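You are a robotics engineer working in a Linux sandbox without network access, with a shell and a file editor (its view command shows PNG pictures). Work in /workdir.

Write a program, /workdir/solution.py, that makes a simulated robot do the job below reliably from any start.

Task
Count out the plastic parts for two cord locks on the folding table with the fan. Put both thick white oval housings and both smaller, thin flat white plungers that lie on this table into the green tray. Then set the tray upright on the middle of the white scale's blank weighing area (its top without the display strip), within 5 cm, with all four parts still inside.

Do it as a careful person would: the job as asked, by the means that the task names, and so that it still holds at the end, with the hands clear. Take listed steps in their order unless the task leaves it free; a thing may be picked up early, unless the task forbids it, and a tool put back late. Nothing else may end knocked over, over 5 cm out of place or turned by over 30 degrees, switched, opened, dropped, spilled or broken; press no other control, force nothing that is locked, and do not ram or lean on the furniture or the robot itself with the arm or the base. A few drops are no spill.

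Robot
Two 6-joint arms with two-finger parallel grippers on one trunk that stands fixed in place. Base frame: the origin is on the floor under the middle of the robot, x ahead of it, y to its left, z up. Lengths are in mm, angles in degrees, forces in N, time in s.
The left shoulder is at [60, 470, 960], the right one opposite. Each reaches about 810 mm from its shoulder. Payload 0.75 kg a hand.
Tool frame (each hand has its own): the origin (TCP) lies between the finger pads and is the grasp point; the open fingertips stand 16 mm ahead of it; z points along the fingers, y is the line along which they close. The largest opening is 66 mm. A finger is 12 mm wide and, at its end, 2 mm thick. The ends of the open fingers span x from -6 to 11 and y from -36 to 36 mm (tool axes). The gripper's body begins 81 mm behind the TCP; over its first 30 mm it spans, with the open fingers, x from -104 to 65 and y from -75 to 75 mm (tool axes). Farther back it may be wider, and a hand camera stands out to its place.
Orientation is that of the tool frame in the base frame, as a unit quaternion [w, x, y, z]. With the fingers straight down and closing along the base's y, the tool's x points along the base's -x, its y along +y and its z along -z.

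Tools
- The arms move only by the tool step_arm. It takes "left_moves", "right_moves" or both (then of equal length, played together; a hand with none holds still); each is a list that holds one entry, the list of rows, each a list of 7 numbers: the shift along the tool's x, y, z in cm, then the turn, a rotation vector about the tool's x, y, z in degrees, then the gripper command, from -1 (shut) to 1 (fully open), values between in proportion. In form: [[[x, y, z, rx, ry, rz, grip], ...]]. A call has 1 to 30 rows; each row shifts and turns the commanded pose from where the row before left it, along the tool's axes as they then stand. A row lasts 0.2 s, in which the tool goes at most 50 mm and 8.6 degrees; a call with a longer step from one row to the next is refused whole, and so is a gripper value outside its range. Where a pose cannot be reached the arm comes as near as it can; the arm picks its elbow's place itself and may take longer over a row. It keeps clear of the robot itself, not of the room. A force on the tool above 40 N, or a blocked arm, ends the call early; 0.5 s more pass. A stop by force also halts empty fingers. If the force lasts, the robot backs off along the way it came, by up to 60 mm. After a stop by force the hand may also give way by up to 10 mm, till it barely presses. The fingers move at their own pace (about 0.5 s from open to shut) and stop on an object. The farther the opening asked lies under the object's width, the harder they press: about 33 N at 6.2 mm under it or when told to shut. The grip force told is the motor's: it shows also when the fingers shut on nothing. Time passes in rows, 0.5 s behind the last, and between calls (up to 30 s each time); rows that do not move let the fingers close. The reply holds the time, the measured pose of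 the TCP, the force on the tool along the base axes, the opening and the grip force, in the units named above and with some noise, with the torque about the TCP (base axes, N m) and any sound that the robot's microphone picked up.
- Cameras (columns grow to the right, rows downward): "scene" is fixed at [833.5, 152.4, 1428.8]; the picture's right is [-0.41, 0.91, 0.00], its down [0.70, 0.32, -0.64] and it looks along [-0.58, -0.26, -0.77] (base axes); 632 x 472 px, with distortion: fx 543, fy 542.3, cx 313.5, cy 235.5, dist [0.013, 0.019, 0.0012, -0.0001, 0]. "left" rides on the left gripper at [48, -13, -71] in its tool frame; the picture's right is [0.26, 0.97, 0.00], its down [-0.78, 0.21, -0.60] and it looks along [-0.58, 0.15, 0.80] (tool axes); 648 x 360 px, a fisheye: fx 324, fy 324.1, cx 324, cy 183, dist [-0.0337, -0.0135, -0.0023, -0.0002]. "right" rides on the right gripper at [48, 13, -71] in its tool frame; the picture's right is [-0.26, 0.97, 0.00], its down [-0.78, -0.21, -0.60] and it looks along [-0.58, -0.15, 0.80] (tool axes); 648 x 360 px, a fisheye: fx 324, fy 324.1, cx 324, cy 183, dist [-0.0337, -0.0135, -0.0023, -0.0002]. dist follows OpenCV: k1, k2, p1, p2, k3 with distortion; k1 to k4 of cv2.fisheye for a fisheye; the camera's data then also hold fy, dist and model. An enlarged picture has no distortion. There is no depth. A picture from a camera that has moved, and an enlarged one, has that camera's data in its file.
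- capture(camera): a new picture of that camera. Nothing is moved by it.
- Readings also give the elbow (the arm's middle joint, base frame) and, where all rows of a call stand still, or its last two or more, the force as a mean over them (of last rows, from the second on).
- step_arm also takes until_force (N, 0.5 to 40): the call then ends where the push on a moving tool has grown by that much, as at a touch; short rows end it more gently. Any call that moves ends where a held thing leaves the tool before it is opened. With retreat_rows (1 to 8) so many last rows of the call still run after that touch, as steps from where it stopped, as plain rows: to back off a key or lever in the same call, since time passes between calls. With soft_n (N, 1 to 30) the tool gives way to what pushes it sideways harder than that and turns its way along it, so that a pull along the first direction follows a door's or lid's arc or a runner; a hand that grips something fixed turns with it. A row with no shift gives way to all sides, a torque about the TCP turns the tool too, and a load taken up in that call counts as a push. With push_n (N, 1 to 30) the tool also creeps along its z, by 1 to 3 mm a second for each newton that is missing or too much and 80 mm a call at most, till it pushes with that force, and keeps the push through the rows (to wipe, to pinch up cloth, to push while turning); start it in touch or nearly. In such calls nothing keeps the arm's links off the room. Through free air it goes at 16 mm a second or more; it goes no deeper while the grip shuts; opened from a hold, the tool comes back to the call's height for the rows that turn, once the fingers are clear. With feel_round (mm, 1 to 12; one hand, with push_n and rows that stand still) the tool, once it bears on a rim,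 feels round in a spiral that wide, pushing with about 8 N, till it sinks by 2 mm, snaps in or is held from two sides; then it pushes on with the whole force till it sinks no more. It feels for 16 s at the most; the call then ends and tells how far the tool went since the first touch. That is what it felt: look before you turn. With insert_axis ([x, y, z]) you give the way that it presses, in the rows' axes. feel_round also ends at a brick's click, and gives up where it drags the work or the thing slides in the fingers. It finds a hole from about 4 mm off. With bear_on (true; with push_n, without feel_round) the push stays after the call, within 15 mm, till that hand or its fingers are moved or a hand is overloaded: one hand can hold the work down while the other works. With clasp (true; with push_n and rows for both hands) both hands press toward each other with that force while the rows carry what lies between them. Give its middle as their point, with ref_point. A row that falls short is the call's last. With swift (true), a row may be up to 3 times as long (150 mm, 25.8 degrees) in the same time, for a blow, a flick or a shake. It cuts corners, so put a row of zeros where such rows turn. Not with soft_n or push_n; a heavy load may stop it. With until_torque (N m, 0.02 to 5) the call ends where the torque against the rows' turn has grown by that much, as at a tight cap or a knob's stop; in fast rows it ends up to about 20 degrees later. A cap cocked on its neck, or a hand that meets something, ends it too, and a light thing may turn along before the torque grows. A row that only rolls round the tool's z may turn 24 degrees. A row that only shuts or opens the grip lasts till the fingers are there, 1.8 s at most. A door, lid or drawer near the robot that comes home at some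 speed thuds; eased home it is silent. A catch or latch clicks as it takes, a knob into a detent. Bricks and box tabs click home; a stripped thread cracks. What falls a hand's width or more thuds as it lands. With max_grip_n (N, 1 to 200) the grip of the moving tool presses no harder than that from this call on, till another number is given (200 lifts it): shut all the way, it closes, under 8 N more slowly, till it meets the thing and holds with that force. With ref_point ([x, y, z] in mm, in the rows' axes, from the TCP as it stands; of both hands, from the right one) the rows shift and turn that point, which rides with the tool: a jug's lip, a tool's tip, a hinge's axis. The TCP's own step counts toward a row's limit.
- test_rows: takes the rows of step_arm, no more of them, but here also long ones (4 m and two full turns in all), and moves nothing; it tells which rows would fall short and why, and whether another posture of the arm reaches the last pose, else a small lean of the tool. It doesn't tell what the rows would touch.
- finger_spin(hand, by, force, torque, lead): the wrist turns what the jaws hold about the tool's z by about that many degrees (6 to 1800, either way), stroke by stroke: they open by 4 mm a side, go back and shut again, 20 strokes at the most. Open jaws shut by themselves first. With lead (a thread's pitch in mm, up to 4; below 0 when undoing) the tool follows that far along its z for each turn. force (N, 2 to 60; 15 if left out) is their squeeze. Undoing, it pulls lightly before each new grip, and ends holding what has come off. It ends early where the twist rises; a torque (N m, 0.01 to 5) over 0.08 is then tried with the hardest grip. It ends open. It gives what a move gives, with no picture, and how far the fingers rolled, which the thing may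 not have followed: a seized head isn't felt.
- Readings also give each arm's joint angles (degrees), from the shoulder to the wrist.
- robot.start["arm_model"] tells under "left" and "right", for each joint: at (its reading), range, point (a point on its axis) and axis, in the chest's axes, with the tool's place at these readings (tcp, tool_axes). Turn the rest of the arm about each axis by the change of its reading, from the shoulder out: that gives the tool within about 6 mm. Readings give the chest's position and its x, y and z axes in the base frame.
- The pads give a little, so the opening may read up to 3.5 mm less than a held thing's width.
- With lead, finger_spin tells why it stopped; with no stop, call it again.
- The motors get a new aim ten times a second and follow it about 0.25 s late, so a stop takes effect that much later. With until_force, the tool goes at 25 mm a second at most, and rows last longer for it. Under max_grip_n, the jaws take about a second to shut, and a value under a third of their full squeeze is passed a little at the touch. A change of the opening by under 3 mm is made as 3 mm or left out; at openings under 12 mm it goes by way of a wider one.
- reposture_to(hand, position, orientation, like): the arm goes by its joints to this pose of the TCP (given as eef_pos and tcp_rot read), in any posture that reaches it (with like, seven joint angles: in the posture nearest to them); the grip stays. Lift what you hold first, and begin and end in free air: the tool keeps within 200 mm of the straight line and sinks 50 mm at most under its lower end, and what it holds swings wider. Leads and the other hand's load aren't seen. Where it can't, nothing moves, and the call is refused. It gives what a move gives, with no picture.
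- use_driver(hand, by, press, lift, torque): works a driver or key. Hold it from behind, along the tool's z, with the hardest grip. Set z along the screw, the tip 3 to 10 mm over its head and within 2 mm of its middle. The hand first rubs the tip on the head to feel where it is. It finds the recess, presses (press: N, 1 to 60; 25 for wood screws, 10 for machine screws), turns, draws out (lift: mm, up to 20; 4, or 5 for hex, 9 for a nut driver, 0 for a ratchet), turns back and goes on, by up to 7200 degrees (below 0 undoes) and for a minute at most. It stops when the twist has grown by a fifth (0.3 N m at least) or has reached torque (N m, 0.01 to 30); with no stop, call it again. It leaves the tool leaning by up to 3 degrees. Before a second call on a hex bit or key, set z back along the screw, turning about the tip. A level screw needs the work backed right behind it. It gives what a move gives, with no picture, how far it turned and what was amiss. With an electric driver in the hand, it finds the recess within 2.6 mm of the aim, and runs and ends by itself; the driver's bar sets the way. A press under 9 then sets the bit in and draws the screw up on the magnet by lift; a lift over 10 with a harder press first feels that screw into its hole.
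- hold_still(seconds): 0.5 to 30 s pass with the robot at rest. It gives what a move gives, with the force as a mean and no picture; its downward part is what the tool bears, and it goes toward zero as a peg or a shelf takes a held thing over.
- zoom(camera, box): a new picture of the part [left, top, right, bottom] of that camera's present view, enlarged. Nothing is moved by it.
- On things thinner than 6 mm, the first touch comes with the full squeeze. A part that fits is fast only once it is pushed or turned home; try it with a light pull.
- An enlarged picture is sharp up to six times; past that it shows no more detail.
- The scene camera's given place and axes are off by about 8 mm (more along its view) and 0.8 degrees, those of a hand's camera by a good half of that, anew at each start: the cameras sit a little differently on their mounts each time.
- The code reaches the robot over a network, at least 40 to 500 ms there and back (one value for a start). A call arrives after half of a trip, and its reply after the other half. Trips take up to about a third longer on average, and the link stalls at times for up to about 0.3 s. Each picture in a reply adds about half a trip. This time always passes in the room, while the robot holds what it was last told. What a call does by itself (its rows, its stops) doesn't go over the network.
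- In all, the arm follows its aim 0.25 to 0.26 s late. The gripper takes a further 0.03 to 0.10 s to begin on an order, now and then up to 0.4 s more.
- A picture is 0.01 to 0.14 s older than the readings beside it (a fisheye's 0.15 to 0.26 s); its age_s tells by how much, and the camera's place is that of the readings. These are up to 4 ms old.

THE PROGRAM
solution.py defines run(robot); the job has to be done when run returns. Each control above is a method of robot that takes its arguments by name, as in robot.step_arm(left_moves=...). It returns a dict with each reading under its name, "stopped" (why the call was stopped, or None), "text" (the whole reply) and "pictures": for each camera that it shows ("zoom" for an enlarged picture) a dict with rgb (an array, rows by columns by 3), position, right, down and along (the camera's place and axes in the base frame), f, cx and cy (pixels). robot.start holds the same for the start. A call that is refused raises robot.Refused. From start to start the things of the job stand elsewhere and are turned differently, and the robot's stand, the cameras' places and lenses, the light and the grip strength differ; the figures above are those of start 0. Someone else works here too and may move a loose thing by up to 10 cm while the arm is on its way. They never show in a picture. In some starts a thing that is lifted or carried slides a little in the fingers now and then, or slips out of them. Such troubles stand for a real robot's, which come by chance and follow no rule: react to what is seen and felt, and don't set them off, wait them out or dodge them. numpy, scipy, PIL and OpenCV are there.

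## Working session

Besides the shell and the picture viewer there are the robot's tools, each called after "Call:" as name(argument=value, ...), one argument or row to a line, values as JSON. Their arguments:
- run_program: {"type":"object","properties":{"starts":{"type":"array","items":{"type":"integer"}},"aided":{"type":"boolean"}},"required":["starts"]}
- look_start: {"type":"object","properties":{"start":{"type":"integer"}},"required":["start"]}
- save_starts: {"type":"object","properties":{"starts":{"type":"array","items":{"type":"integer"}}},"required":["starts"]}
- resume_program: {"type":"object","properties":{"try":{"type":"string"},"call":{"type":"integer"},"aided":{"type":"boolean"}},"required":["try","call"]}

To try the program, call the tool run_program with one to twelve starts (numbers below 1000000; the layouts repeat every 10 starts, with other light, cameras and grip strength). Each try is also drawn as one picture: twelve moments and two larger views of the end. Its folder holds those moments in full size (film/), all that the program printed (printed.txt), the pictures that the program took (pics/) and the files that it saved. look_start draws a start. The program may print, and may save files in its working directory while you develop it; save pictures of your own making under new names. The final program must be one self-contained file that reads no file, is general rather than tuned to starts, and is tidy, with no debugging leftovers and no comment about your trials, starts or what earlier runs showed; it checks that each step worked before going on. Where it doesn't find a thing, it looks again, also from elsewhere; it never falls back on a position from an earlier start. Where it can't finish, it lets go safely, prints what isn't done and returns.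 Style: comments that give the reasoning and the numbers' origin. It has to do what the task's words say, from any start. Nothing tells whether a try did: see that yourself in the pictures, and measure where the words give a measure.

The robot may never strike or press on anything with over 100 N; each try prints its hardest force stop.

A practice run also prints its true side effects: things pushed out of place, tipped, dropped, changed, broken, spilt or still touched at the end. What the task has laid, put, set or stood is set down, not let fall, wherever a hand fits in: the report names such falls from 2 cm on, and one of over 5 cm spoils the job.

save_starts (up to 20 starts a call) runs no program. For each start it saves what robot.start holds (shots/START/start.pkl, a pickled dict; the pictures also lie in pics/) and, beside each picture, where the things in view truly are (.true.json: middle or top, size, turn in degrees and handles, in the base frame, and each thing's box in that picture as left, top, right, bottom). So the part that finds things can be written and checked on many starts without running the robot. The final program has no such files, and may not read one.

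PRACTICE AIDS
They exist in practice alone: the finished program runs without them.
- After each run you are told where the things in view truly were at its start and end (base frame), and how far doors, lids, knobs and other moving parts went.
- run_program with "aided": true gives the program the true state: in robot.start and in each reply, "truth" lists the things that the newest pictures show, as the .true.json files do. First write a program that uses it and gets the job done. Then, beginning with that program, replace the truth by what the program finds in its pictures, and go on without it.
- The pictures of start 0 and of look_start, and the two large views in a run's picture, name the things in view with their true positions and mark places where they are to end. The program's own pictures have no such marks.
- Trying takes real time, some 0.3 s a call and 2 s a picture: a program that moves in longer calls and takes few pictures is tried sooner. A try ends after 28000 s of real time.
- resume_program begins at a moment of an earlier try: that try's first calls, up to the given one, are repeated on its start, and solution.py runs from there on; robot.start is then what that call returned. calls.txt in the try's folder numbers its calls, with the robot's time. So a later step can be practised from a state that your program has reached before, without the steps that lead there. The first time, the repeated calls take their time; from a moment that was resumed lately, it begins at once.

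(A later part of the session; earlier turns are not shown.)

Call:
run_program(
  starts=[200,201,202,203,204,205,206,207,208,209],
  aided=false,
)

```text
start 200: the program ran to its end; ended at 386 s after 327 calls; force stops 0; side effects: none; picture: runs/015_start200/film.png
truly, at the start (base frame, mm): cord lock housing middle [292.0, 39.0, 704.0], turned 64.0 degrees; pass tray top [441.0, -23.0, 704.0], turned -3.0 degrees; cord lock plunger middle [380.0, -124.0, 702.0], turned 107.0 degrees; cord lock housing middle [434.0, -146.0, 704.0], turned -153.0 degrees; cord lock plunger middle [336.0, 1.0, 702.0], turned -138.0 degrees; green parts tray middle [441.0, -23.0, 717.0], turned -3.0 degrees; kitchen scale pan top [488.0, 190.0, 718.0], turned -90.0 degrees; kitchen scale tare button middle [384.0, 135.0, 719.0], slid to -0.0 (shut 0.0, open 2.0); kitchen scale middle [470.0, 190.0, 709.0], turned -90.0 degrees; desk fan vanes middle [696.0, -206.0, 965.0], turned to -0.0 degrees (shut 0.0, open 180.0); desk fan middle [689.0, -165.0, 899.0], turned 10.0 degrees; beaker of tea middle [400.0, -450.0, 753.0], turned -90.0 degrees; folding table middle [549.0, -201.0, 350.0], turned -84.0 degrees; spray bottle trigger middle [406.0, -564.0, 925.0], turned to -0.0 degrees (shut 0.0, open 20.0)
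truly, at the end (base frame, mm): cord lock housing middle [527.0, -180.0, 717.0], turned -46.0 degrees; pass tray top [575.0, -150.0, 719.0], turned -130.0 degrees; cord lock plunger middle [413.0, -106.0, 702.0], turned -17.0 degrees; cord lock housing middle [526.0, -155.0, 712.0], turned 130.0 degrees; cord lock plunger middle [514.0, -165.0, 709.0], turned -178.0 degrees; green parts tray middle [572.0, -148.0, 732.0], turned -130.0 degrees; kitchen scale pan top [488.0, 190.0, 718.0], turned -90.0 degrees; folding table middle [549.0, -201.0, 350.0], turned -84.0 degrees; desk fan middle [689.0, -165.0, 899.0], turned 10.0 degrees; kitchen scale tare button middle [384.0, 135.0, 719.0], slid to -0.0 (shut 0.0, open 2.0); desk fan speed dial middle [701.0, -234.0, 747.0], turned to 0.0 degrees (shut 0.0, open 120.0); desk fan vanes middle [696.0, -206.0, 965.0], turned to 0.0 degrees (shut 0.0, open 180.0); kitchen scale middle [470.0, 190.0, 709.0], turned -90.0 degrees; beaker of tea middle [400.0, -450.0, 753.0], turned -90.0 degrees
truly, parts that move: kitchen scale tare button slides from 0 (shut) to 2 (open) mm: -0 at the start, -0 to -0 on the way, -0 at the end; desk fan vanes turns from 0 (shut) to 180 (open) degrees: -0 at the start, -0 to -0 on the way, 0 at the end; spray bottle trigger turns from 0 (shut) to 20 (open) degrees: -0 at the start, -0 to -0 on the way, -0 at the end; desk fan speed dial turns from 0 (shut) to 120 (open) degrees: 0 at the start, 0 to 0 on the way, 0 at the end
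Setback: stopped in row 3 (right hand): the held thing left the tool; the commanded pose is now the measured one
Setback: there is no safe way to look at the tray
Setback: there is no safe way to look at the tray
Setback: there is no safe way to look at the tray
Setback: there is no safe way to look at the tray
Setback: there is no safe way to look at the tray
Setback: there is no safe way to look at the tray
Setback: there is no safe way to look at the tray
Setback: there is no safe way to look at the tray
Setback: there is no safe way to look at the tray
Setback: there is no safe way to look at the tray
Setback: there is no safe way to look at the tray
Setback: there is no safe way to look at the tray
Setback: there is no safe way to look at the tray
Setback: there is no safe way to look at the tray
Setback: there is no safe way to look at the tray
Not done: 1 plunger(s) not seen in the tray.
Not done: the tray is not on the middle of the scale's weighing area.

start 201: the program ran to its end; ended at 694 s after 422 calls; force stops 0; side effects: none; picture: runs/015_start201/film.png
truly, at the start (base frame, mm): cord lock housing middle [269.0, 103.0, 704.0], turned -44.0 degrees; pass tray top [401.0, -37.0, 704.0], turned -2.0 degrees; cord lock plunger middle [354.0, -262.0, 702.0], turned 69.0 degrees; cord lock housing middle [366.0, -358.0, 704.0], turned 97.0 degrees; cord lock plunger middle [329.0, -210.0, 702.0], turned 76.0 degrees; green parts tray middle [401.0, -37.0, 717.0], turned -2.0 degrees; kitchen scale pan top [488.0, 140.0, 718.0], turned -90.0 degrees; spray bottle trigger middle [406.0, -614.0, 925.0], turned to -0.0 degrees (shut 0.0, open 20.0); beaker of tea middle [400.0, -500.0, 753.0], turned -90.0 degrees; kitchen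 scale tare button middle [384.0, 85.0, 719.0], slid to -0.0 (shut 0.0, open 2.0); desk fan vanes middle [696.0, -256.0, 965.0], turned to -0.0 degrees (shut 0.0, open 180.0); kitchen scale middle [470.0, 140.0, 709.0], turned -90.0 degrees; desk fan middle [689.0, -215.0, 899.0], turned 10.0 degrees; spray bottle middle [410.0, -650.0, 835.0], turned -84.0 degrees; desk fan speed dial middle [701.0, -284.0, 747.0], turned to 0.0 degrees (shut 0.0, open 120.0); folding table middle [549.0, -251.0, 350.0], turned -84.0 degrees
truly, at the end (base frame, mm): cord lock housing middle [505.0, 139.0, 726.0], turned -133.0 degrees; pass tray top [486.0, 124.0, 722.0], turned 2.0 degrees; cord lock plunger middle [482.0, 122.0, 724.0], turned 163.0 degrees; cord lock housing middle [510.0, 93.0, 726.0], turned -170.0 degrees; cord lock plunger middle [437.0, 101.0, 724.0], turned 56.0 degrees; green parts tray middle [486.0, 124.0, 735.0], turned 2.0 degrees; kitchen scale pan top [488.0, 140.0, 718.0], turned -90.0 degrees; beaker of tea middle [400.0, -500.0, 753.0], turned -90.0 degrees; kitchen scale tare button middle [384.0, 85.0, 719.0], slid to -0.0 (shut 0.0, open 2.0); kitchen scale middle [470.0, 140.0, 709.0], turned -90.0 degrees; spray bottle trigger middle [406.0, -614.0, 925.0], turned to -0.0 degrees (shut 0.0, open 20.0); spray bottle middle [410.0, -650.0, 835.0], turned -84.0 degrees; folding table middle [549.0, -251.0, 350.0], turned -84.0 degrees; desk fan vanes middle [696.0, -256.0, 965.0], turned to 0.0 degrees (shut 0.0, open 180.0)
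truly, parts that move: spray bottle trigger turns from 0 (shut) to 20 (open) degrees: -0 at the start, -0 to -0 on the way, -0 at the end; kitchen scale tare button slides from 0 (shut) to 2 (open) mm: -0 at the start, -0 to -0 on the way, -0 at the end; desk fan vanes turns from 0 (shut) to 180 (open) degrees: -0 at the start, -0 to -0 on the way, 0 at the end; desk fan speed dial turns from 0 (shut) to 120 (open) degrees: 0 at the start, 0 to 0 on the way, 0 at the end
Done: the tray stands on the scale with the four parts in it.

start 202: the program ran to its end; ended at 517 s after 342 calls; force stops 0; side effects: none; picture: runs/015_start202/film.png
truly, at the start (base frame, mm): cord lock housing middle [276.0, -88.0, 704.0], turned -84.0 degrees; pass tray top [463.0, -114.0, 704.0], turned -85.0 degrees; cord lock plunger middle [378.0, -62.0, 702.0], turned 173.0 degrees; cord lock housing middle [344.0, -206.0, 704.0], turned -66.0 degrees; cord lock plunger middle [357.0, -161.0, 702.0], turned 165.0 degrees; green parts tray middle [463.0, -114.0, 717.0], turned -85.0 degrees; kitchen scale pan top [488.0, 140.0, 718.0], turned -90.0 degrees; kitchen scale tare button middle [384.0, 85.0, 719.0], slid to -0.0 (shut 0.0, open 2.0); kitchen scale middle [470.0, 140.0, 709.0], turned -90.0 degrees; desk fan vanes middle [696.0, -256.0, 965.0], turned to -0.0 degrees (shut 0.0, open 180.0); spray bottle trigger middle [406.0, -614.0, 925.0], turned to -0.0 degrees (shut 0.0, open 20.0); beaker of tea middle [400.0, -500.0, 753.0], turned -90.0 degrees; desk fan middle [689.0, -215.0, 899.0], turned 10.0 degrees; desk fan speed dial middle [701.0, -284.0, 747.0], turned to 0.0 degrees (shut 0.0, open 120.0); spray bottle middle [410.0, -650.0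, 835.0], turned -84.0 degrees; folding table middle [549.0, -251.0, 350.0], turned -84.0 degrees
truly, at the end (base frame, mm): cord lock housing middle [481.0, 142.0, 726.0], turned -17.0 degrees; pass tray top [486.0, 111.0, 722.0], turned -85.0 degrees; cord lock plunger middle [497.0, 114.0, 724.0], turned -144.0 degrees; cord lock housing middle [471.0, 109.0, 726.0], turned -139.0 degrees; cord lock plunger middle [482.0, 85.0, 724.0], turned 156.0 degrees; green parts tray middle [486.0, 111.0, 735.0], turned -85.0 degrees; kitchen scale pan top [488.0, 140.0, 718.0], turned -90.0 degrees; beaker of tea middle [400.0, -500.0, 753.0], turned -90.0 degrees; kitchen scale tare button middle [384.0, 85.0, 719.0], slid to -0.0 (shut 0.0, open 2.0); kitchen scale middle [470.0, 140.0, 709.0], turned -90.0 degrees; desk fan vanes middle [696.0, -256.0, 965.0], turned to 0.0 degrees (shut 0.0, open 180.0); folding table middle [549.0, -251.0, 350.0], turned -84.0 degrees
truly, parts that move: kitchen scale tare button slides from 0 (shut) to 2 (open) mm: -0 at the start, -0 to -0 on the way, -0 at the end; desk fan vanes turns from 0 (shut) to 180 (open) degrees: -0 at the start, -0 to -0 on the way, 0 at the end; spray bottle trigger turns from 0 (shut) to 20 (open) degrees: -0 at the start, -0 to -0 on the way, -0 at the end; desk fan speed dial turns from 0 (shut) to 120 (open) degrees: 0 at the start, 0 to 0 on the way, 0 at the end
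Done: the tray stands on the scale with the four parts in it.

start 203: the program ran to its end; ended at 463 s after 287 calls; force stops 0; side effects: none; picture: runs/015_start203/film.png
truly, at the start (base frame, mm): cord lock housing middle [325.0, 29.0, 704.0], turned -1.0 degrees; pass tray top [442.0, 2.0, 704.0], turned 179.0 degrees; cord lock plunger middle [387.0, -212.0, 702.0], turned 133.0 degrees; cord lock housing middle [383.0, -131.0, 704.0], turned 106.0 degrees; cord lock plunger middle [325.0, 12.0, 702.0], turned -179.0 degrees; green parts tray middle [442.0, 2.0, 717.0], turned 179.0 degrees; kitchen scale pan top [488.0, 190.0, 718.0], turned -90.0 degrees; kitchen scale tare button middle [384.0, 135.0, 719.0], slid to -0.0 (shut 0.0, open 2.0); kitchen scale middle [470.0, 190.0, 709.0], turned -90.0 degrees; desk fan vanes middle [696.0, -206.0, 965.0], turned to -0.0 degrees (shut 0.0, open 180.0); beaker of tea middle [400.0, -450.0, 753.0], turned -90.0 degrees; desk fan middle [689.0, -165.0, 899.0], turned 10.0 degrees; spray bottle trigger middle [406.0, -564.0, 925.0], turned to -0.0 degrees (shut 0.0, open 20.0); desk fan speed dial middle [701.0, -234.0, 747.0], turned to 0.0 degrees (shut 0.0, open 120.0); folding table middle [549.0, -201.0, 350.0], turned -84.0 degrees
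truly, at the end (base frame, mm): cord lock housing middle [519.0, 162.0, 726.0], turned -48.0 degrees; pass tray top [490.0, 176.0, 722.0], turned -180.0 degrees; cord lock plunger middle [513.0, 188.0, 724.0], turned 142.0 degrees; cord lock housing middle [490.0, 188.0, 726.0], turned 53.0 degrees; cord lock plunger middle [462.0, 157.0, 724.0], turned -175.0 degrees; green parts tray middle [490.0, 176.0, 735.0], turned -180.0 degrees; kitchen scale pan top [488.0, 190.0, 718.0], turned -90.0 degrees; beaker of tea middle [400.0, -450.0, 753.0], turned -90.0 degrees; kitchen scale tare button middle [384.0, 135.0, 719.0], slid to -0.0 (shut 0.0, open 2.0); spray bottle trigger middle [406.0, -564.0, 925.0], turned to -0.0 degrees (shut 0.0, open 20.0); kitchen scale middle [470.0, 190.0, 709.0], turned -90.0 degrees; spray bottle middle [410.0, -600.0, 835.0], turned -84.0 degrees; desk fan vanes middle [696.0, -206.0, 965.0], turned to 0.0 degrees (shut 0.0, open 180.0)
truly, parts that move: kitchen scale tare button slides from 0 (shut) to 2 (open) mm: -0 at the start, -0 to -0 on the way, -0 at the end; desk fan vanes turns from 0 (shut) to 180 (open) degrees: -0 at the start, -0 to -0 on the way, 0 at the end; spray bottle trigger turns from 0 (shut) to 20 (open) degrees: -0 at the start, -0 to -0 on the way, -0 at the end; desk fan speed dial turns from 0 (shut) to 120 (open) degrees: 0 at the start, 0 to 0 on the way, 0 at the end
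Done: the tray stands on the scale with the four parts in it.

start 204: the program ran to its end; ended at 469 s after 306 calls; force stops 0; side effects: none; picture: runs/015_start204/film.png
truly, at the start (base frame, mm): cord lock housing middle [266.0, 125.0, 704.0], turned 155.0 degrees; pass tray top [407.0, -51.0, 704.0], turned 84.0 degrees; cord lock plunger middle [383.0, -186.0, 702.0], turned 166.0 degrees; cord lock housing middle [312.0, -162.0, 704.0], turned -1.0 degrees; cord lock plunger middle [308.0, -49.0, 702.0], turned -58.0 degrees; green parts tray middle [407.0, -51.0, 717.0], turned 84.0 degrees; kitchen scale pan top [438.0, 140.0, 718.0], turned -90.0 degrees; desk fan vanes middle [646.0, -256.0, 965.0], turned to -0.3 degrees (shut 0.0, open 180.0); desk fan middle [639.0, -215.0, 899.0], turned 10.0 degrees; kitchen scale tare button middle [334.0, 85.0, 719.0], slid to -0.0 (shut 0.0, open 2.0); desk fan speed dial middle [651.0, -284.0, 747.0], turned to 0.0 degrees (shut 0.0, open 120.0); kitchen scale middle [420.0, 140.0, 709.0], turned -90.0 degrees; folding table middle [500.0, -251.0, 350.0], turned -84.0 degrees; beaker of tea middle [350.0, -500.0, 753.0], turned -90.0 degrees; dish cloth middle [621.0, -541.0, 701.0], its own corners [[455.0, -393.0, 701.0], [474.0, -696.0, 702.0], [777.0, -683.0, 701.0], [759.0, -381.0, 703.0]], 100% lying open
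truly, at the end (base frame, mm): cord lock housing middle [422.0, 142.0, 726.0], turned 125.0 degrees; pass tray top [438.0, 141.0, 722.0], turned 83.0 degrees; cord lock plunger middle [438.0, 167.0, 724.0], turned 174.0 degrees; cord lock housing middle [434.0, 114.0, 726.0], turned 78.0 degrees; cord lock plunger middle [445.0, 140.0, 724.0], turned -70.0 degrees; green parts tray middle [438.0, 141.0, 735.0], turned 83.0 degrees; kitchen scale pan top [438.0, 140.0, 718.0], turned -90.0 degrees; beaker of tea middle [350.0, -500.0, 753.0], turned -90.0 degrees; kitchen scale tare button middle [334.0, 85.0, 719.0], slid to -0.0 (shut 0.0, open 2.0); kitchen scale middle [420.0, 140.0, 709.0], turned -90.0 degrees; desk fan vanes middle [646.0, -256.0, 965.0], turned to -0.3 degrees (shut 0.0, open 180.0); desk fan middle [639.0, -215.0, 899.0], turned 10.0 degrees; folding table middle [500.0, -251.0, 350.0], turned -84.0 degrees; desk fan speed dial middle [651.0, -284.0, 747.0], turned to 0.0 degrees (shut 0.0, open 120.0)
truly, parts that move: desk fan vanes turns from 0 (shut) to 180 (open) degrees: -0.3 at the start, -0.3 to -0.3 on the way, -0.3 at the end; kitchen scale tare button slides from 0 (shut) to 2 (open) mm: -0 at the start, -0 to -0 on the way, -0 at the end; desk fan speed dial turns from 0 (shut) to 120 (open) degrees: 0 at the start, 0 to 0 on the way, 0 at the end; spray bottle trigger turns from 0 (shut) to 20 (open) degrees: -0 at the start, -0 to -0 on the way, -0 at the end
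Done: the tray stands on the scale with the four parts in it.

start 205: the program ran to its end; ended at 635 s after 508 calls; force stops 0; side effects: none; picture: runs/015_start205/film.png
truly, at the start (base frame, mm): cord lock housing middle [301.0, 93.0, 704.0], turned 81.0 degrees; pass tray top [464.0, -31.0, 704.0], turned 86.0 degrees; cord lock plunger middle [358.0, -184.0, 702.0], turned -86.0 degrees; cord lock housing middle [453.0, -153.0, 704.0], turned -128.0 degrees; cord lock plunger middle [387.0, -53.0, 702.0], turned 59.0 degrees; green parts tray middle [464.0, -31.0, 717.0], turned 86.0 degrees; kitchen scale pan top [488.0, 190.0, 718.0], turned -90.0 degrees; kitchen scale tare button middle [384.0, 135.0, 719.0], slid to -0.0 (shut 0.0, open 2.0); desk fan vanes middle [696.0, -206.0, 965.0], turned to -0.0 degrees (shut 0.0, open 180.0); kitchen scale middle [470.0, 190.0, 709.0], turned -90.0 degrees; desk fan middle [689.0, -165.0, 899.0], turned 10.0 degrees; beaker of tea middle [400.0, -450.0, 753.0], turned -90.0 degrees; spray bottle trigger middle [406.0, -564.0, 925.0], turned to -0.0 degrees (shut 0.0, open 20.0); desk fan speed dial middle [701.0, -234.0, 747.0], turned to 0.0 degrees (shut 0.0, open 120.0); folding table middle [549.0, -201.0, 350.0], turned -84.0 degrees
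truly, at the end (base frame, mm): cord lock housing middle [497.0, 160.0, 726.0], turned 71.0 degrees; pass tray top [503.0, 191.0, 722.0], turned 87.0 degrees; cord lock plunger middle [518.0, 226.0, 724.0], turned -42.0 degrees; cord lock housing middle [514.0, 187.0, 726.0], turned -131.0 degrees; cord lock plunger middle [485.0, 220.0, 750.0], turned 106.0 degrees; green parts tray middle [503.0, 191.0, 735.0], turned 87.0 degrees; kitchen scale pan top [488.0, 190.0, 718.0], turned -90.0 degrees; beaker of tea middle [400.0, -450.0, 753.0], turned -90.0 degrees; kitchen scale tare button middle [384.0, 135.0, 719.0], slid to -0.0 (shut 0.0, open 2.0); spray bottle trigger middle [406.0, -564.0, 925.0], turned to -0.0 degrees (shut 0.0, open 20.0); kitchen scale middle [470.0, 190.0, 709.0], turned -90.0 degrees; spray bottle middle [410.0, -600.0, 835.0], turned -84.0 degrees; desk fan vanes middle [696.0, -206.0, 965.0], turned to 0.0 degrees (shut 0.0, open 180.0)
truly, parts that move: kitchen scale tare button slides from 0 (shut) to 2 (open) mm: -0 at the start, -0 to -0 on the way, -0 at the end; desk fan vanes turns from 0 (shut) to 180 (open) degrees: -0 at the start, -0 to -0 on the way, 0 at the end; spray bottle trigger turns from 0 (shut) to 20 (open) degrees: -0 at the start, -0 to -0 on the way, -0 at the end; desk fan speed dial turns from 0 (shut) to 120 (open) degrees: 0 at the start, 0 to 0 on the way, 0 at the end
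Setback: the way down into the tray is not clear
Done: the tray stands on the scale with the four parts in it.

start 206: the program ran to its end; ended at 423 s after 289 calls; force stops 0; side effects: none; picture: runs/015_start206/film.png
truly, at the start (base frame, mm): cord lock housing middle [391.0, 27.0, 704.0], turned 169.0 degrees; pass tray top [500.0, -29.0, 704.0], turned -105.0 degrees; cord lock plunger middle [434.0, -169.0, 702.0], turned -17.0 degrees; cord lock housing middle [392.0, -279.0, 704.0], turned 36.0 degrees; cord lock plunger middle [383.0, -59.0, 702.0], turned 16.0 degrees; green parts tray middle [500.0, -29.0, 717.0], turned -105.0 degrees; kitchen scale pan top [538.0, 190.0, 718.0], turned -90.0 degrees; kitchen scale tare button middle [434.0, 135.0, 719.0], slid to -0.0 (shut 0.0, open 2.0); kitchen scale middle [520.0, 190.0, 709.0], turned -90.0 degrees; beaker of tea middle [450.0, -450.0, 753.0], turned -90.0 degrees; spray bottle trigger middle [456.0, -564.0, 925.0], turned to -0.0 degrees (shut 0.0, open 20.0); desk fan vanes middle [746.0, -206.0, 965.0], turned to -0.0 degrees (shut 0.0, open 180.0); desk fan middle [739.0, -165.0, 899.0], turned 10.0 degrees; folding table middle [600.0, -201.0, 350.0], turned -84.0 degrees; spray bottle middle [460.0, -600.0, 835.0], turned -84.0 degrees; desk fan speed dial middle [751.0, -234.0, 747.0], turned to 0.0 degrees (shut 0.0, open 120.0)
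truly, at the end (base frame, mm): cord lock housing middle [542.0, 217.0, 726.0], turned 134.0 degrees; pass tray top [536.0, 189.0, 722.0], turned -107.0 degrees; cord lock plunger middle [549.0, 185.0, 724.0], turned -47.0 degrees; cord lock housing middle [527.0, 162.0, 726.0], turned 76.0 degrees; cord lock plunger middle [524.0, 191.0, 724.0], turned -14.0 degrees; green parts tray middle [536.0, 189.0, 735.0], turned -107.0 degrees; kitchen scale pan top [538.0, 190.0, 718.0], turned -90.0 degrees; beaker of tea middle [450.0, -450.0, 753.0], turned -90.0 degrees; kitchen scale tare button middle [434.0, 135.0, 719.0], slid to -0.0 (shut 0.0, open 2.0); spray bottle trigger middle [456.0, -564.0, 925.0], turned to -0.0 degrees (shut 0.0, open 20.0); kitchen scale middle [520.0, 190.0, 709.0], turned -90.0 degrees; spray bottle middle [460.0, -600.0, 835.0], turned -84.0 degrees
truly, parts that move: kitchen scale tare button slides from 0 (shut) to 2 (open) mm: -0 at the start, -0 to -0 on the way, -0 at the end; spray bottle trigger turns from 0 (shut) to 20 (open) degrees: -0 at the start, -0 to -0 on the way, -0 at the end; desk fan vanes turns from 0 (shut) to 180 (open) degrees: -0 at the start, -0 to -0 on the way, 0 at the end; desk fan speed dial turns from 0 (shut) to 120 (open) degrees: 0 at the start, 0 to 0 on the way, 0 at the end
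Done: the tray stands on the scale with the four parts in it.

start 207: the program ran to its end; ended at 431 s after 288 calls; force stops 0; side effects: none; picture: runs/015_start207/film.png
truly, at the start (base frame, mm): cord lock housing middle [279.0, -48.0, 704.0], turned 19.0 degrees; pass tray top [376.0, -74.0, 704.0], turned 95.0 degrees; cord lock plunger middle [326.0, -209.0, 702.0], turned 127.0 degrees; cord lock housing middle [432.0, -238.0, 704.0], turned -79.0 degrees; cord lock plunger middle [329.0, 30.0, 702.0], turned -83.0 degrees; green parts tray middle [376.0, -74.0, 717.0], turned 95.0 degrees; kitchen scale pan top [438.0, 190.0, 718.0], turned -90.0 degrees; beaker of tea middle [350.0, -450.0, 753.0], turned -90.0 degrees; spray bottle trigger middle [356.0, -564.0, 925.0], turned to -0.0 degrees (shut 0.0, open 20.0); desk fan vanes middle [646.0, -206.0, 965.0], turned to -0.0 degrees (shut 0.0, open 180.0); kitchen scale tare button middle [334.0, 135.0, 719.0], slid to -0.0 (shut 0.0, open 2.0); kitchen scale middle [420.0, 190.0, 709.0], turned -90.0 degrees; desk fan middle [639.0, -165.0, 899.0], turned 10.0 degrees; spray bottle middle [360.0, -600.0, 835.0], turned -84.0 degrees; desk fan speed dial middle [651.0, -234.0, 747.0], turned to 0.0 degrees (shut 0.0, open 120.0); folding table middle [500.0, -201.0, 350.0], turned -84.0 degrees
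truly, at the end (base frame, mm): cord lock housing middle [436.0, 168.0, 726.0], turned 80.0 degrees; pass tray top [434.0, 191.0, 722.0], turned 94.0 degrees; cord lock plunger middle [431.0, 220.0, 724.0], turned 175.0 degrees; cord lock housing middle [412.0, 189.0, 726.0], turned -151.0 degrees; cord lock plunger middle [449.0, 195.0, 724.0], turned -70.0 degrees; green parts tray middle [434.0, 191.0, 735.0], turned 94.0 degrees; kitchen scale pan top [438.0, 190.0, 718.0], turned -90.0 degrees; beaker of tea middle [350.0, -450.0, 753.0], turned -90.0 degrees; kitchen scale tare button middle [334.0, 135.0, 719.0], slid to -0.0 (shut 0.0, open 2.0); kitchen scale middle [420.0, 190.0, 709.0], turned -90.0 degrees; desk fan vanes middle [646.0, -206.0, 965.0], turned to 0.0 degrees (shut 0.0, open 180.0); folding table middle [500.0, -201.0, 350.0], turned -84.0 degrees; desk fan middle [639.0, -165.0, 899.0], turned 10.0 degrees; desk fan speed dial middle [651.0, -234.0, 747.0], turned to 0.0 degrees (shut 0.0, open 120.0)
truly, parts that move: spray bottle trigger turns from 0 (shut) to 20 (open) degrees: -0 at the start, -0 to -0 on the way, -0 at the end; desk fan vanes turns from 0 (shut) to 180 (open) degrees: -0 at the start, -0 to -0 on the way, 0 at the end; kitchen scale tare button slides from 0 (shut) to 2 (open) mm: -0 at the start, -0 to -0 on the way, -0 at the end; desk fan speed dial turns from 0 (shut) to 120 (open) degrees: 0 at the start, 0 to 0 on the way, 0 at the end
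Done: the tray stands on the scale with the four parts in it.

start 208: the program ran to its end; ended at 459 s after 299 calls; force stops 0; side effects: none; picture: runs/015_start208/film.png
truly, at the start (base frame, mm): cord lock housing middle [437.0, 114.0, 704.0], turned -158.0 degrees; pass tray top [478.0, -2.0, 704.0], turned -90.0 degrees; cord lock plunger middle [404.0, -185.0, 702.0], turned 65.0 degrees; cord lock housing middle [476.0, -195.0, 704.0], turned 137.0 degrees; cord lock plunger middle [368.0, -30.0, 702.0], turned -102.0 degrees; green parts tray middle [478.0, -2.0, 717.0], turned -90.0 degrees; kitchen scale pan top [538.0, 240.0, 718.0], turned -90.0 degrees; beaker of tea middle [450.0, -400.0, 753.0], turned -90.0 degrees; kitchen scale tare button middle [434.0, 185.0, 719.0], slid to -0.0 (shut 0.0, open 2.0); desk fan vanes middle [746.0, -156.0, 965.0], turned to -0.0 degrees (shut 0.0, open 180.0); spray bottle trigger middle [456.0, -514.0, 925.0], turned to -0.0 degrees (shut 0.0, open 20.0); desk fan middle [739.0, -115.0, 899.0], turned 10.0 degrees; folding table middle [600.0, -151.0, 350.0], turned -84.0 degrees; kitchen scale middle [520.0, 240.0, 709.0], turned -90.0 degrees; desk fan speed dial middle [751.0, -184.0, 747.0], turned to 0.0 degrees (shut 0.0, open 120.0); spray bottle middle [460.0, -550.0, 835.0], turned -84.0 degrees
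truly, at the end (base frame, mm): cord lock housing middle [549.0, 247.0, 726.0], turned -136.0 degrees; pass tray top [543.0, 247.0, 722.0], turned -90.0 degrees; cord lock plunger middle [525.0, 222.0, 724.0], turned 170.0 degrees; cord lock housing middle [554.0, 283.0, 726.0], turned -128.0 degrees; cord lock plunger middle [551.0, 215.0, 724.0], turned -7.0 degrees; green parts tray middle [543.0, 247.0, 735.0], turned -90.0 degrees; kitchen scale pan top [538.0, 240.0, 718.0], turned -90.0 degrees; spray bottle trigger middle [456.0, -514.0, 925.0], turned to -0.0 degrees (shut 0.0, open 20.0); beaker of tea middle [450.0, -400.0, 753.0], turned -90.0 degrees; kitchen scale tare button middle [434.0, 185.0, 719.0], slid to -0.0 (shut 0.0, open 2.0); kitchen scale middle [520.0, 240.0, 709.0], turned -90.0 degrees; spray bottle middle [460.0, -550.0, 835.0], turned -84.0 degrees
truly, parts that move: kitchen scale tare button slides from 0 (shut) to 2 (open) mm: -0 at the start, -0 to -0 on the way, -0 at the end; desk fan vanes turns from 0 (shut) to 180 (open) degrees: -0 at the start, -0 to -0 on the way, 0 at the end; spray bottle trigger turns from 0 (shut) to 20 (open) degrees: -0 at the start, -0 to -0 on the way, -0 at the end; desk fan speed dial turns from 0 (shut) to 120 (open) degrees: 0 at the start, 0 to 0 on the way, 0 at the end
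Done: the tray stands on the scale with the four parts in it.

start 209: the program ran to its end; ended at 552 s after 381 calls; force stops 0; side effects: none; picture: runs/015_start209/film.png
truly, at the start (base frame, mm): cord lock housing middle [292.0, 128.0, 704.0], turned 44.0 degrees; pass tray top [432.0, 34.0, 704.0], turned 69.0 degrees; cord lock plunger middle [387.0, -109.0, 702.0], turned 104.0 degrees; cord lock housing middle [509.0, -177.0, 704.0], turned -32.0 degrees; cord lock plunger middle [393.0, 161.0, 702.0], turned -42.0 degrees; green parts tray middle [432.0, 34.0, 717.0], turned 69.0 degrees; kitchen scale pan top [488.0, 290.0, 718.0], turned -90.0 degrees; kitchen scale tare button middle [384.0, 235.0, 719.0], slid to -0.0 (shut 0.0, open 2.0); kitchen scale middle [470.0, 290.0, 709.0], turned -90.0 degrees; beaker of tea middle [400.0, -350.0, 753.0], turned -90.0 degrees; desk fan vanes middle [696.0, -106.0, 965.0], turned to -0.0 degrees (shut 0.0, open 180.0); desk fan middle [689.0, -65.0, 899.0], turned 10.0 degrees; folding table middle [550.0, -101.0, 350.0], turned -84.0 degrees; spray bottle trigger middle [406.0, -464.0, 925.0], turned to -0.0 degrees (shut 0.0, open 20.0); desk fan speed dial middle [701.0, -134.0, 747.0], turned to 0.0 degrees (shut 0.0, open 120.0); spray bottle middle [410.0, -500.0, 835.0], turned -84.0 degrees
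truly, at the end (base frame, mm): cord lock housing middle [486.0, 314.0, 726.0], turned -17.0 degrees; pass tray top [493.0, 290.0, 722.0], turned 68.0 degrees; cord lock plunger middle [518.0, 318.0, 724.0], turned 148.0 degrees; cord lock housing middle [483.0, 265.0, 726.0], turned -122.0 degrees; cord lock plunger middle [506.0, 284.0, 724.0], turned -19.0 degrees; green parts tray middle [493.0, 290.0, 735.0], turned 68.0 degrees; kitchen scale pan top [488.0, 290.0, 718.0], turned -90.0 degrees; spray bottle trigger middle [406.0, -464.0, 925.0], turned to -0.0 degrees (shut 0.0, open 20.0); beaker of tea middle [400.0, -350.0, 753.0], turned -90.0 degrees; kitchen scale tare button middle [384.0, 235.0, 719.0], slid to -0.0 (shut 0.0, open 2.0); spray bottle middle [410.0, -500.0, 835.0], turned -84.0 degrees; kitchen scale middle [470.0, 290.0, 709.0], turned -90.0 degrees
truly, parts that move: kitchen scale tare button slides from 0 (shut) to 2 (open) mm: -0 at the start, -0 to -0 on the way, -0 at the end; desk fan vanes turns from 0 (shut) to 180 (open) degrees: -0 at the start, -0 to -0 on the way, 0 at the end; spray bottle trigger turns from 0 (shut) to 20 (open) degrees: -0 at the start, -0 to -0 on the way, -0 at the end; desk fan speed dial turns from 0 (shut) to 120 (open) degrees: 0 at the start, 0 to 0 on the way, 0 at the end
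Setback: the fingers closed to 11 mm, which is not the housing
Setback: stopped in row 3 (right hand): the held thing left the tool; the commanded pose is now the measured one
Done: the tray stands on the scale with the four parts in it.
```

View /workdir/runs/015_start200/film.png

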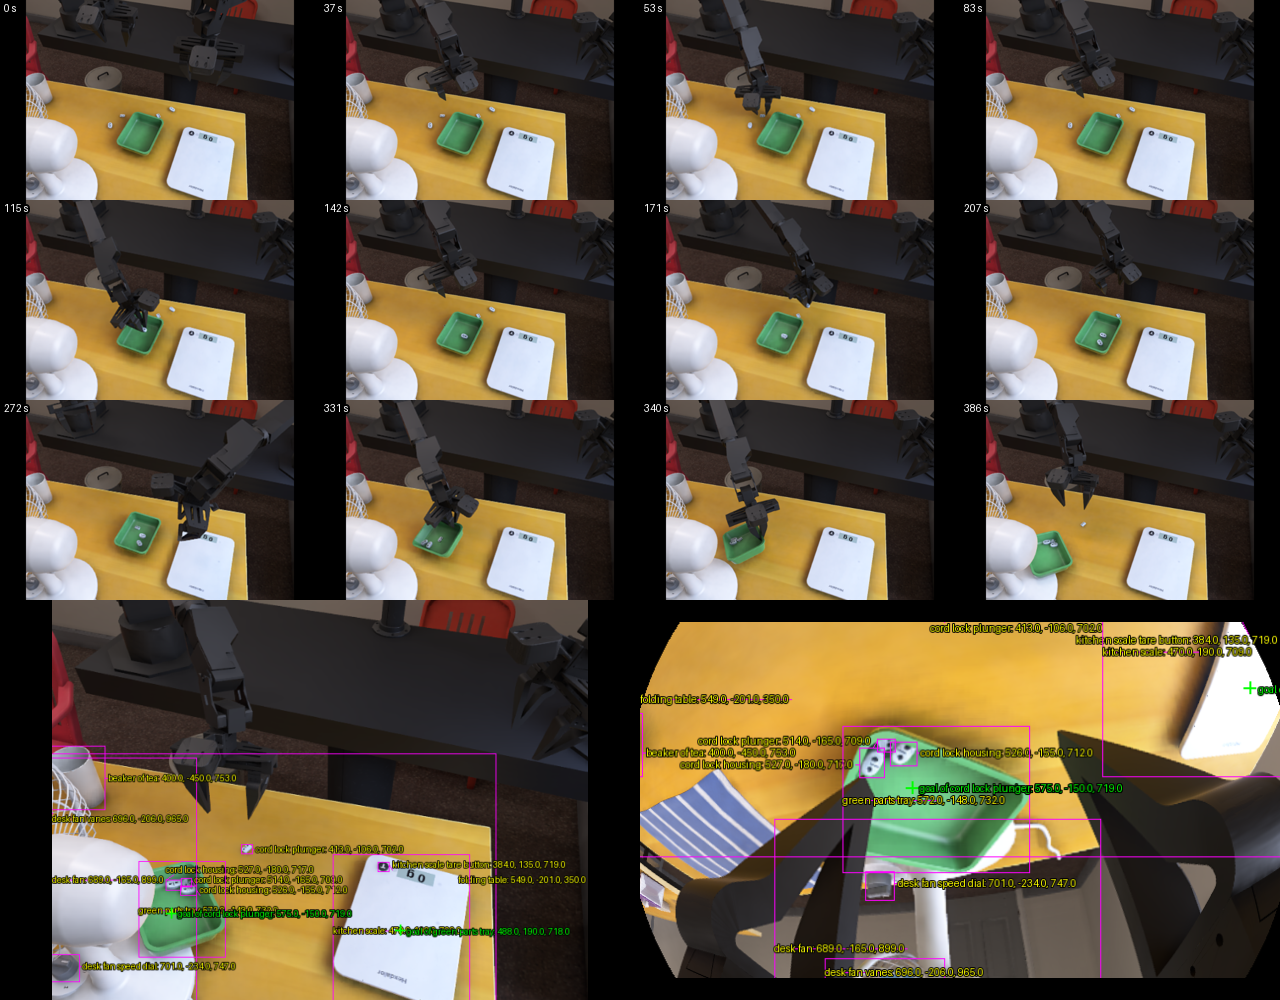

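View /workdir/runs/015_start205/film.png

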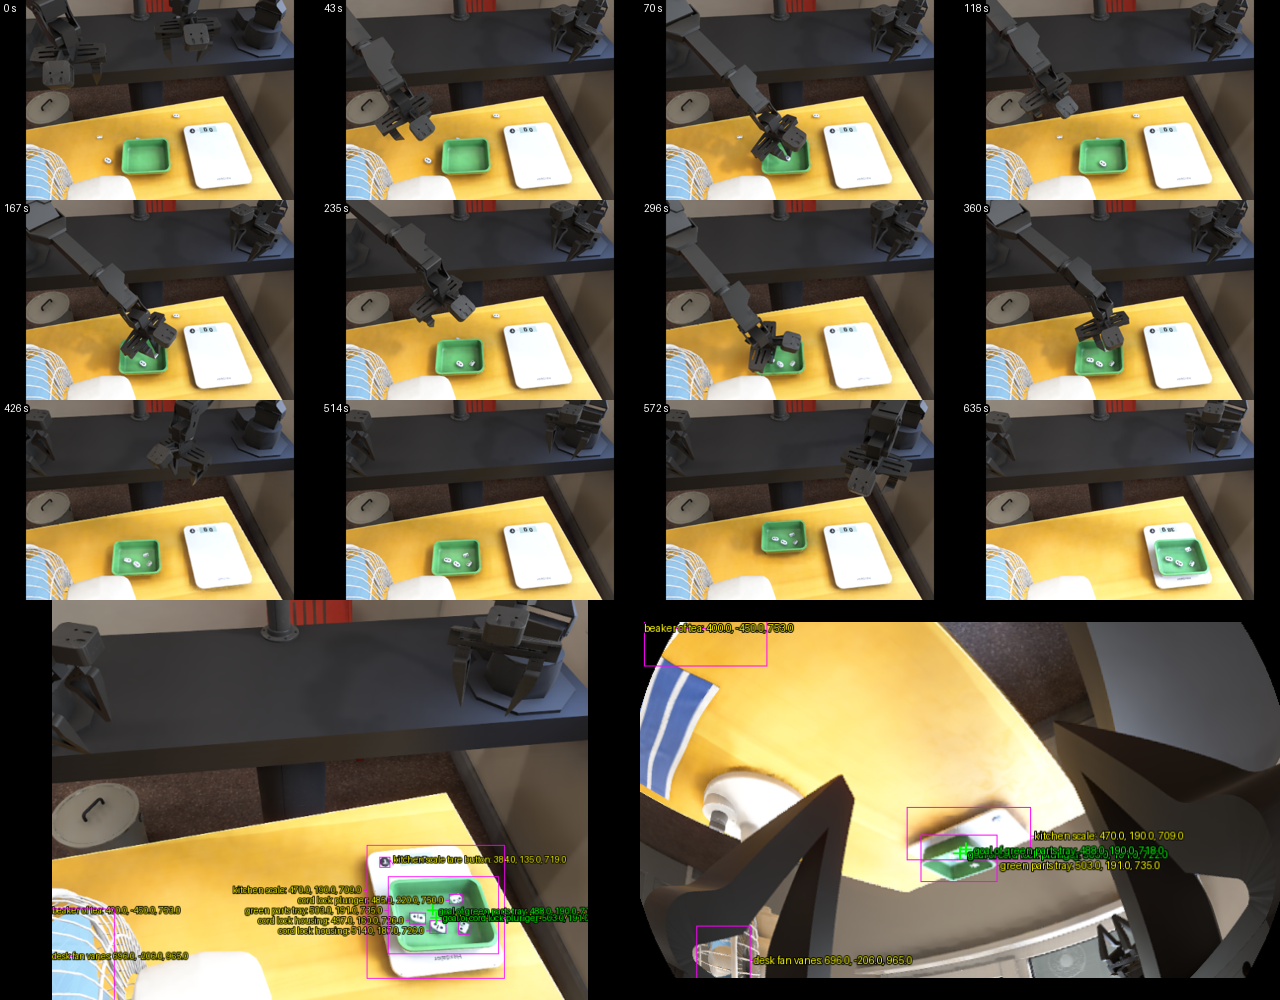

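```bash
cd /workdir/runs; ls 015_start200 015_start200/film; ls 015_start200/pics | tail -40; tail -60 015_start200/calls.txt | cut -c1-260; cat /workdir/dev/hook.py
```

```text
015_start200:
calls.txt
film
film.png
pics
printed.txt
solution.py

015_start200/film:
00_0s.png
01_37s.png
02_53s.png
03_83s.png
04_115s.png
05_142s.png
06_171s.png
07_207s.png
08_272s.png
09_331s.png
10_340s.png
11_386s.png
298_right.json
298_right.png
309_scene.json
309_scene.png
317_scene.json
317_scene.png
318_left.json
318_left.png
319_right.json
319_right.png
344_right.json
344_right.png
345_right.json
345_right.png
346_right.json
346_right.png
347_right.json
347_right.png
348_right.json
348_right.png
350_right.json
350_right.png
351_right.json
351_right.png
352_right.json
352_right.png
353_right.json
353_right.png
354_right.json
354_right.png
355_right.json
355_right.png
356_right.json
356_right.png
357_right.json
357_right.png
358_right.json
358_right.png
359_right.json
359_right.png
268 318.0 s step_arm
269 318.1 s capture
270 321.3 s step_arm
271 322.9 s step_arm
272 323.6 s step_arm
273 325.0 s step_arm
274 326.2 s step_arm
275 327.4 s step_arm
276 328.6 s step_arm
277 329.9 s step_arm
278 331.3 s step_arm
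279 331.4 s capture
280 333.3 s step_arm
281 334.1 s step_arm
282 335.3 s step_arm
283 336.3 s step_arm
284 337.5 s step_arm
285 338.7 s step_arm
286 339.9 s step_arm
287 340.0 s capture
288 340.8 s capture
289 341.6 s capture
290 343.7 s step_arm
291 345.3 s step_arm
292 346.8 s step_arm
293 348.3 s step_arm
294 349.8 s step_arm
295 351.4 s step_arm
296 352.1 s step_arm
297 353.0 s step_arm
298 353.8 s step_arm
299 355.1 s step_arm
300 356.4 s step_arm
301 357.7 s step_arm
302 359.0 s step_arm
303 360.3 s step_arm
304 361.1 s step_arm
305 361.9 s step_arm
306 362.7 s step_arm
307 365.0 s step_arm
308 366.6 s step_arm
309 367.6 s step_arm
310 369.2 s step_arm
311 370.7 s step_arm
312 374.4 s step_arm
313 374.6 s capture
314 375.5 s capture
315 376.4 s capture
316 377.4 s capture
317 378.2 s capture
318 379.0 s capture
319 379.8 s capture
320 380.6 s capture
321 381.4 s capture
322 382.2 s capture
323 383.1 s capture
324 383.9 s capture
325 384.7 s capture
326 385.5 s capture
327 386.3 s capture


# ======== dev hook
import time as _t, traceback as _tb, functools as _ft
np.set_printoptions(precision=1,suppress=True,linewidth=220)
_F=[None];_TR={};_N=[0,0,0.0]
def _log(*a):
    if _F[0] is None: _F[0]=open('log.txt','w')
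    print(*a,file=_F[0],flush=True)
def _s(x):
    if isinstance(x,Thing):
        key={'tray':'tray','scale':'kitchen scale','fan':'desk fan','housing':'cord','plunger':'cord'}.get(x.shape.name,'?')
        c=[(n,t) for n,ts in _TR.items() for t in ts if (n==key or (key in('cord','tray') and key in n))]
        e=''
        if c:
            n,t=min(c,key=lambda t:norm(x.xy-t[1]['centre'][:2]));e=' err%s'%np.round(x.xy-t['centre'][:2]).astype(int)
            if key=='cord' and x.shape.name not in n: e+='!TYPE'
        return '%s(%.0f,%.0f y%.0f b%.0f s%.2f%s)'%(x.shape.name,*x.xy,x.yaw,x.base-700,x.score,e)
    if isinstance(x,Pose): return 'P(%s h%.0f t%.0f)'%(np.round(x.of(TIP),1),bearing(-x.R[:,0]),np.degrees(np.arccos(min(1,-x.R[2,2]))))
    if isinstance(x,Choice): return 'C(%.1f %s %s %s %s st%.0f)'%(x.cost,x.arm.side,_s(x.pose),x.span or '',x.hold or '',x.arm.stretch(x.pose))
    if isinstance(x,Arm): return x.side
    if isinstance(x,View): return 'pic%s'%getattr(x,'n','')
    if isinstance(x,Shape): return x.name
    if isinstance(x,(list,tuple)): return '['+' '.join(_s(y) for y in x)+']'
    if isinstance(x,(Job,Room,Watch)) or hasattr(x,'__next__'): return ''
    if isinstance(x,float): return '%.1f'%x
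    return str(x)
def _wrap(f,name,pre=False):
    @_ft.wraps(f)
    def g(*a,**k):
        if pre: _log('>>',name,*[_s(x) for x in a],'call',_N[0],'t=%.0f'%_N[2])
        r=f(*a,**k)
        if not pre: _log('  ',name,*[_s(x) for x in a[:1] if isinstance(x,View)],'->',(_s(r[0]),r[1] and Rotation.from_matrix(r[1].R).as_rotvec(degrees=True)[:2],r[1] and round((r[1].of(a[1].of(TIP))-a[1].of(TIP))[2].item(),1)) if name=='fit_outline' else _s(r) if name!='find_posts' else [tuple(int(v) for v in p.xy) for p in r])
        return r
    return g
for _n in('find_outline','face_scale','find_posts','find_parts','cheapest','find_mount_error','fit_outline'): globals()[_n]=_wrap(globals()[_n],_n)
for _n in [n for n,f in vars(Job).items() if callable(f) and n not in('__init__','other','clear_height','travel','missing','tray_in_place','is_free','let_go','viewpoints','rest','best_look','take_up')]: setattr(Job,_n,_wrap(getattr(Job,_n),_n,True))
Watch.follow=_wrap(Watch.follow,'follow')
_vi=View.__init__
def _vinit(s,*a,**k): _vi(s,*a,**k);s.n=_N[1]
View.__init__=_vinit
_mv=Arm.move;_lt=Arm.lower_to_touch;_gr=Arm.grip;_Q=[None]
def _move(s,*g,**k):
    _mv(s,*g,**k)
    if _Q[0] is not None: _Q[0].append(round(float(s.tip[2]),1))
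    else: _log('   move',s.side,_s(g[-1]),'err',s.tip-g[-1].of(TIP),'F',np.array(s.reading[s.side+'_wrist_force']),'via '+_s(g[0]) if len(g)>1 else '')
def _low(s,*a,**k):
    _Q[0]=[round(float(s.tip[2]),1)]
    try: return _lt(s,*a,**k)
    finally: _log('   touch',s.side,_Q[0],'xyerr',(s.tip-a[0])[:2],'z %.1f'%s.tip[2],'F',np.array(s.reading[s.side+'_wrist_force']));_Q[0]=None
_ea=Arm.ease_to
def _ease(s,*a):
    _Q[0]=[round(float(s.tip[2]),1)];r=None
    try: r=_ea(s,*a);return r
    finally: _log('   ease' if r else '!! ease BLOCKED',s.side,_Q[0],'err',s.tip-a[0].of(TIP),'F',np.array(s.reading[s.side+'_wrist_force']));_Q[0]=None
Arm.ease_to=_ease
_st=Arm.steer
def _steer(s,*a):
    _Q[0]=[round(float(s.tip[2]),1)]
    try: _st(s,*a)
    finally: _log('   steer',s.side,_Q[0],_s(a[-1]),'err',s.tip-a[-1].of(TIP));_Q[0]=None
Arm.steer=_steer
def _grip(s,o,*a,**k):
    _gr(s,o,*a,**k)
    if o<60:_log('   grip',s.side,'%.0f'%o,'->',s.width,_s(s.pose))
_lk=Arm.look
def _look(s):
    v=_lk(s)
    if s.holding and _TR:
        P=max((t for n,ts in _TR.items() if 'cord' in n for t in ts),key=lambda t:t['centre'][2]);T=_TR['green parts tray'][0]
        _log('   HELD tip',s.tip,'true part',P['centre'],'tilt',P.get('tilt'),'foot',P['foot_top_z'][0],'true tray',T['centre'],'=> tray in arm frame',np.array(T['centre'][:2])-P['centre'][:2]+s.tip[:2],'believed',_J[0].room.tray.xy)
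    return v
Arm.look=_look
_ft_=Arm.feel_table
def _feel(s):
    h=s.height_error;_ft_(s);_log('   FELT %.1f total %.1f lean %.0f'%(s.height_error-h,s.height_error,lean_of(s.pose.R)))
Arm.feel_table=_feel
_J=[None];_ji=Job.__init__
def _jinit(s,*a): _ji(s,*a);_J[0]=s
Job.__init__=_jinit
Arm.move=_move;Arm.lower_to_touch=_low;Arm.grip=_grip
_se=Setback.__init__
def _sinit(s,*a): _se(s,*a);_log('!! SETBACK',*a)
Setback.__init__=_sinit
class _Proxy:
    def __init__(s,r): s.r=r;s.start=r.start;s.Refused=r.Refused;s.note(r.start)
    def note(s,r):
        _N[2]=r.get('time_s',_N[2])
        T=r.get('truth') or []
        if isinstance(T,dict): T=T.get('things') or [t for v in T.values() for t in (v['things'] if isinstance(v,dict) else v)]
        new={}
        for t in T:
            if 'centre' in t: new.setdefault(t['name'],[]).append(t)
        for n,ts in new.items():
            if 'cord' not in n and n in _TR and len(ts)==1==len(_TR[n]) and norm(np.subtract(ts[0]['centre'],_TR[n][0]['centre']))>3: _log('   TRUTH moved',n,_TR[n][0]['centre'],'->',ts[0]['centre'],ts[0].get('yaw'),'tilt',ts[0].get('tilt'),'foot',ts[0].get('foot_top_z',[0])[0])
        _TR.update(new)
    def __getattr__(s,n):
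        f=getattr(s.r,n)
        def g(**k):
            _N[0]+=1
            try: r=f(**k)
            except s.Refused as e: _log('!! REFUSED',n,e);raise
            if r.get('pictures'): _N[1]+=1
            if r.get('stopped') or 'ound' in r['text']: _log('!! STOP/SOUND call',_N[0],r['stopped'],[l for l in r['text'].split('\n') if 'ound' in l][:2])
            s.note(r);return r
        return g
_run=run
def run(robot):
    t=_t.time()
    try: _run(_Proxy(robot))
    except Exception as e: _log(_tb.format_exc());print('CRASH',repr(e))
    finally: print('calls',_N[0],'pics',_N[1],'sim %.0f'%_N[2],'real %.0f'%(_t.time()-t),'cpu %.0f'%_t.process_time())
```

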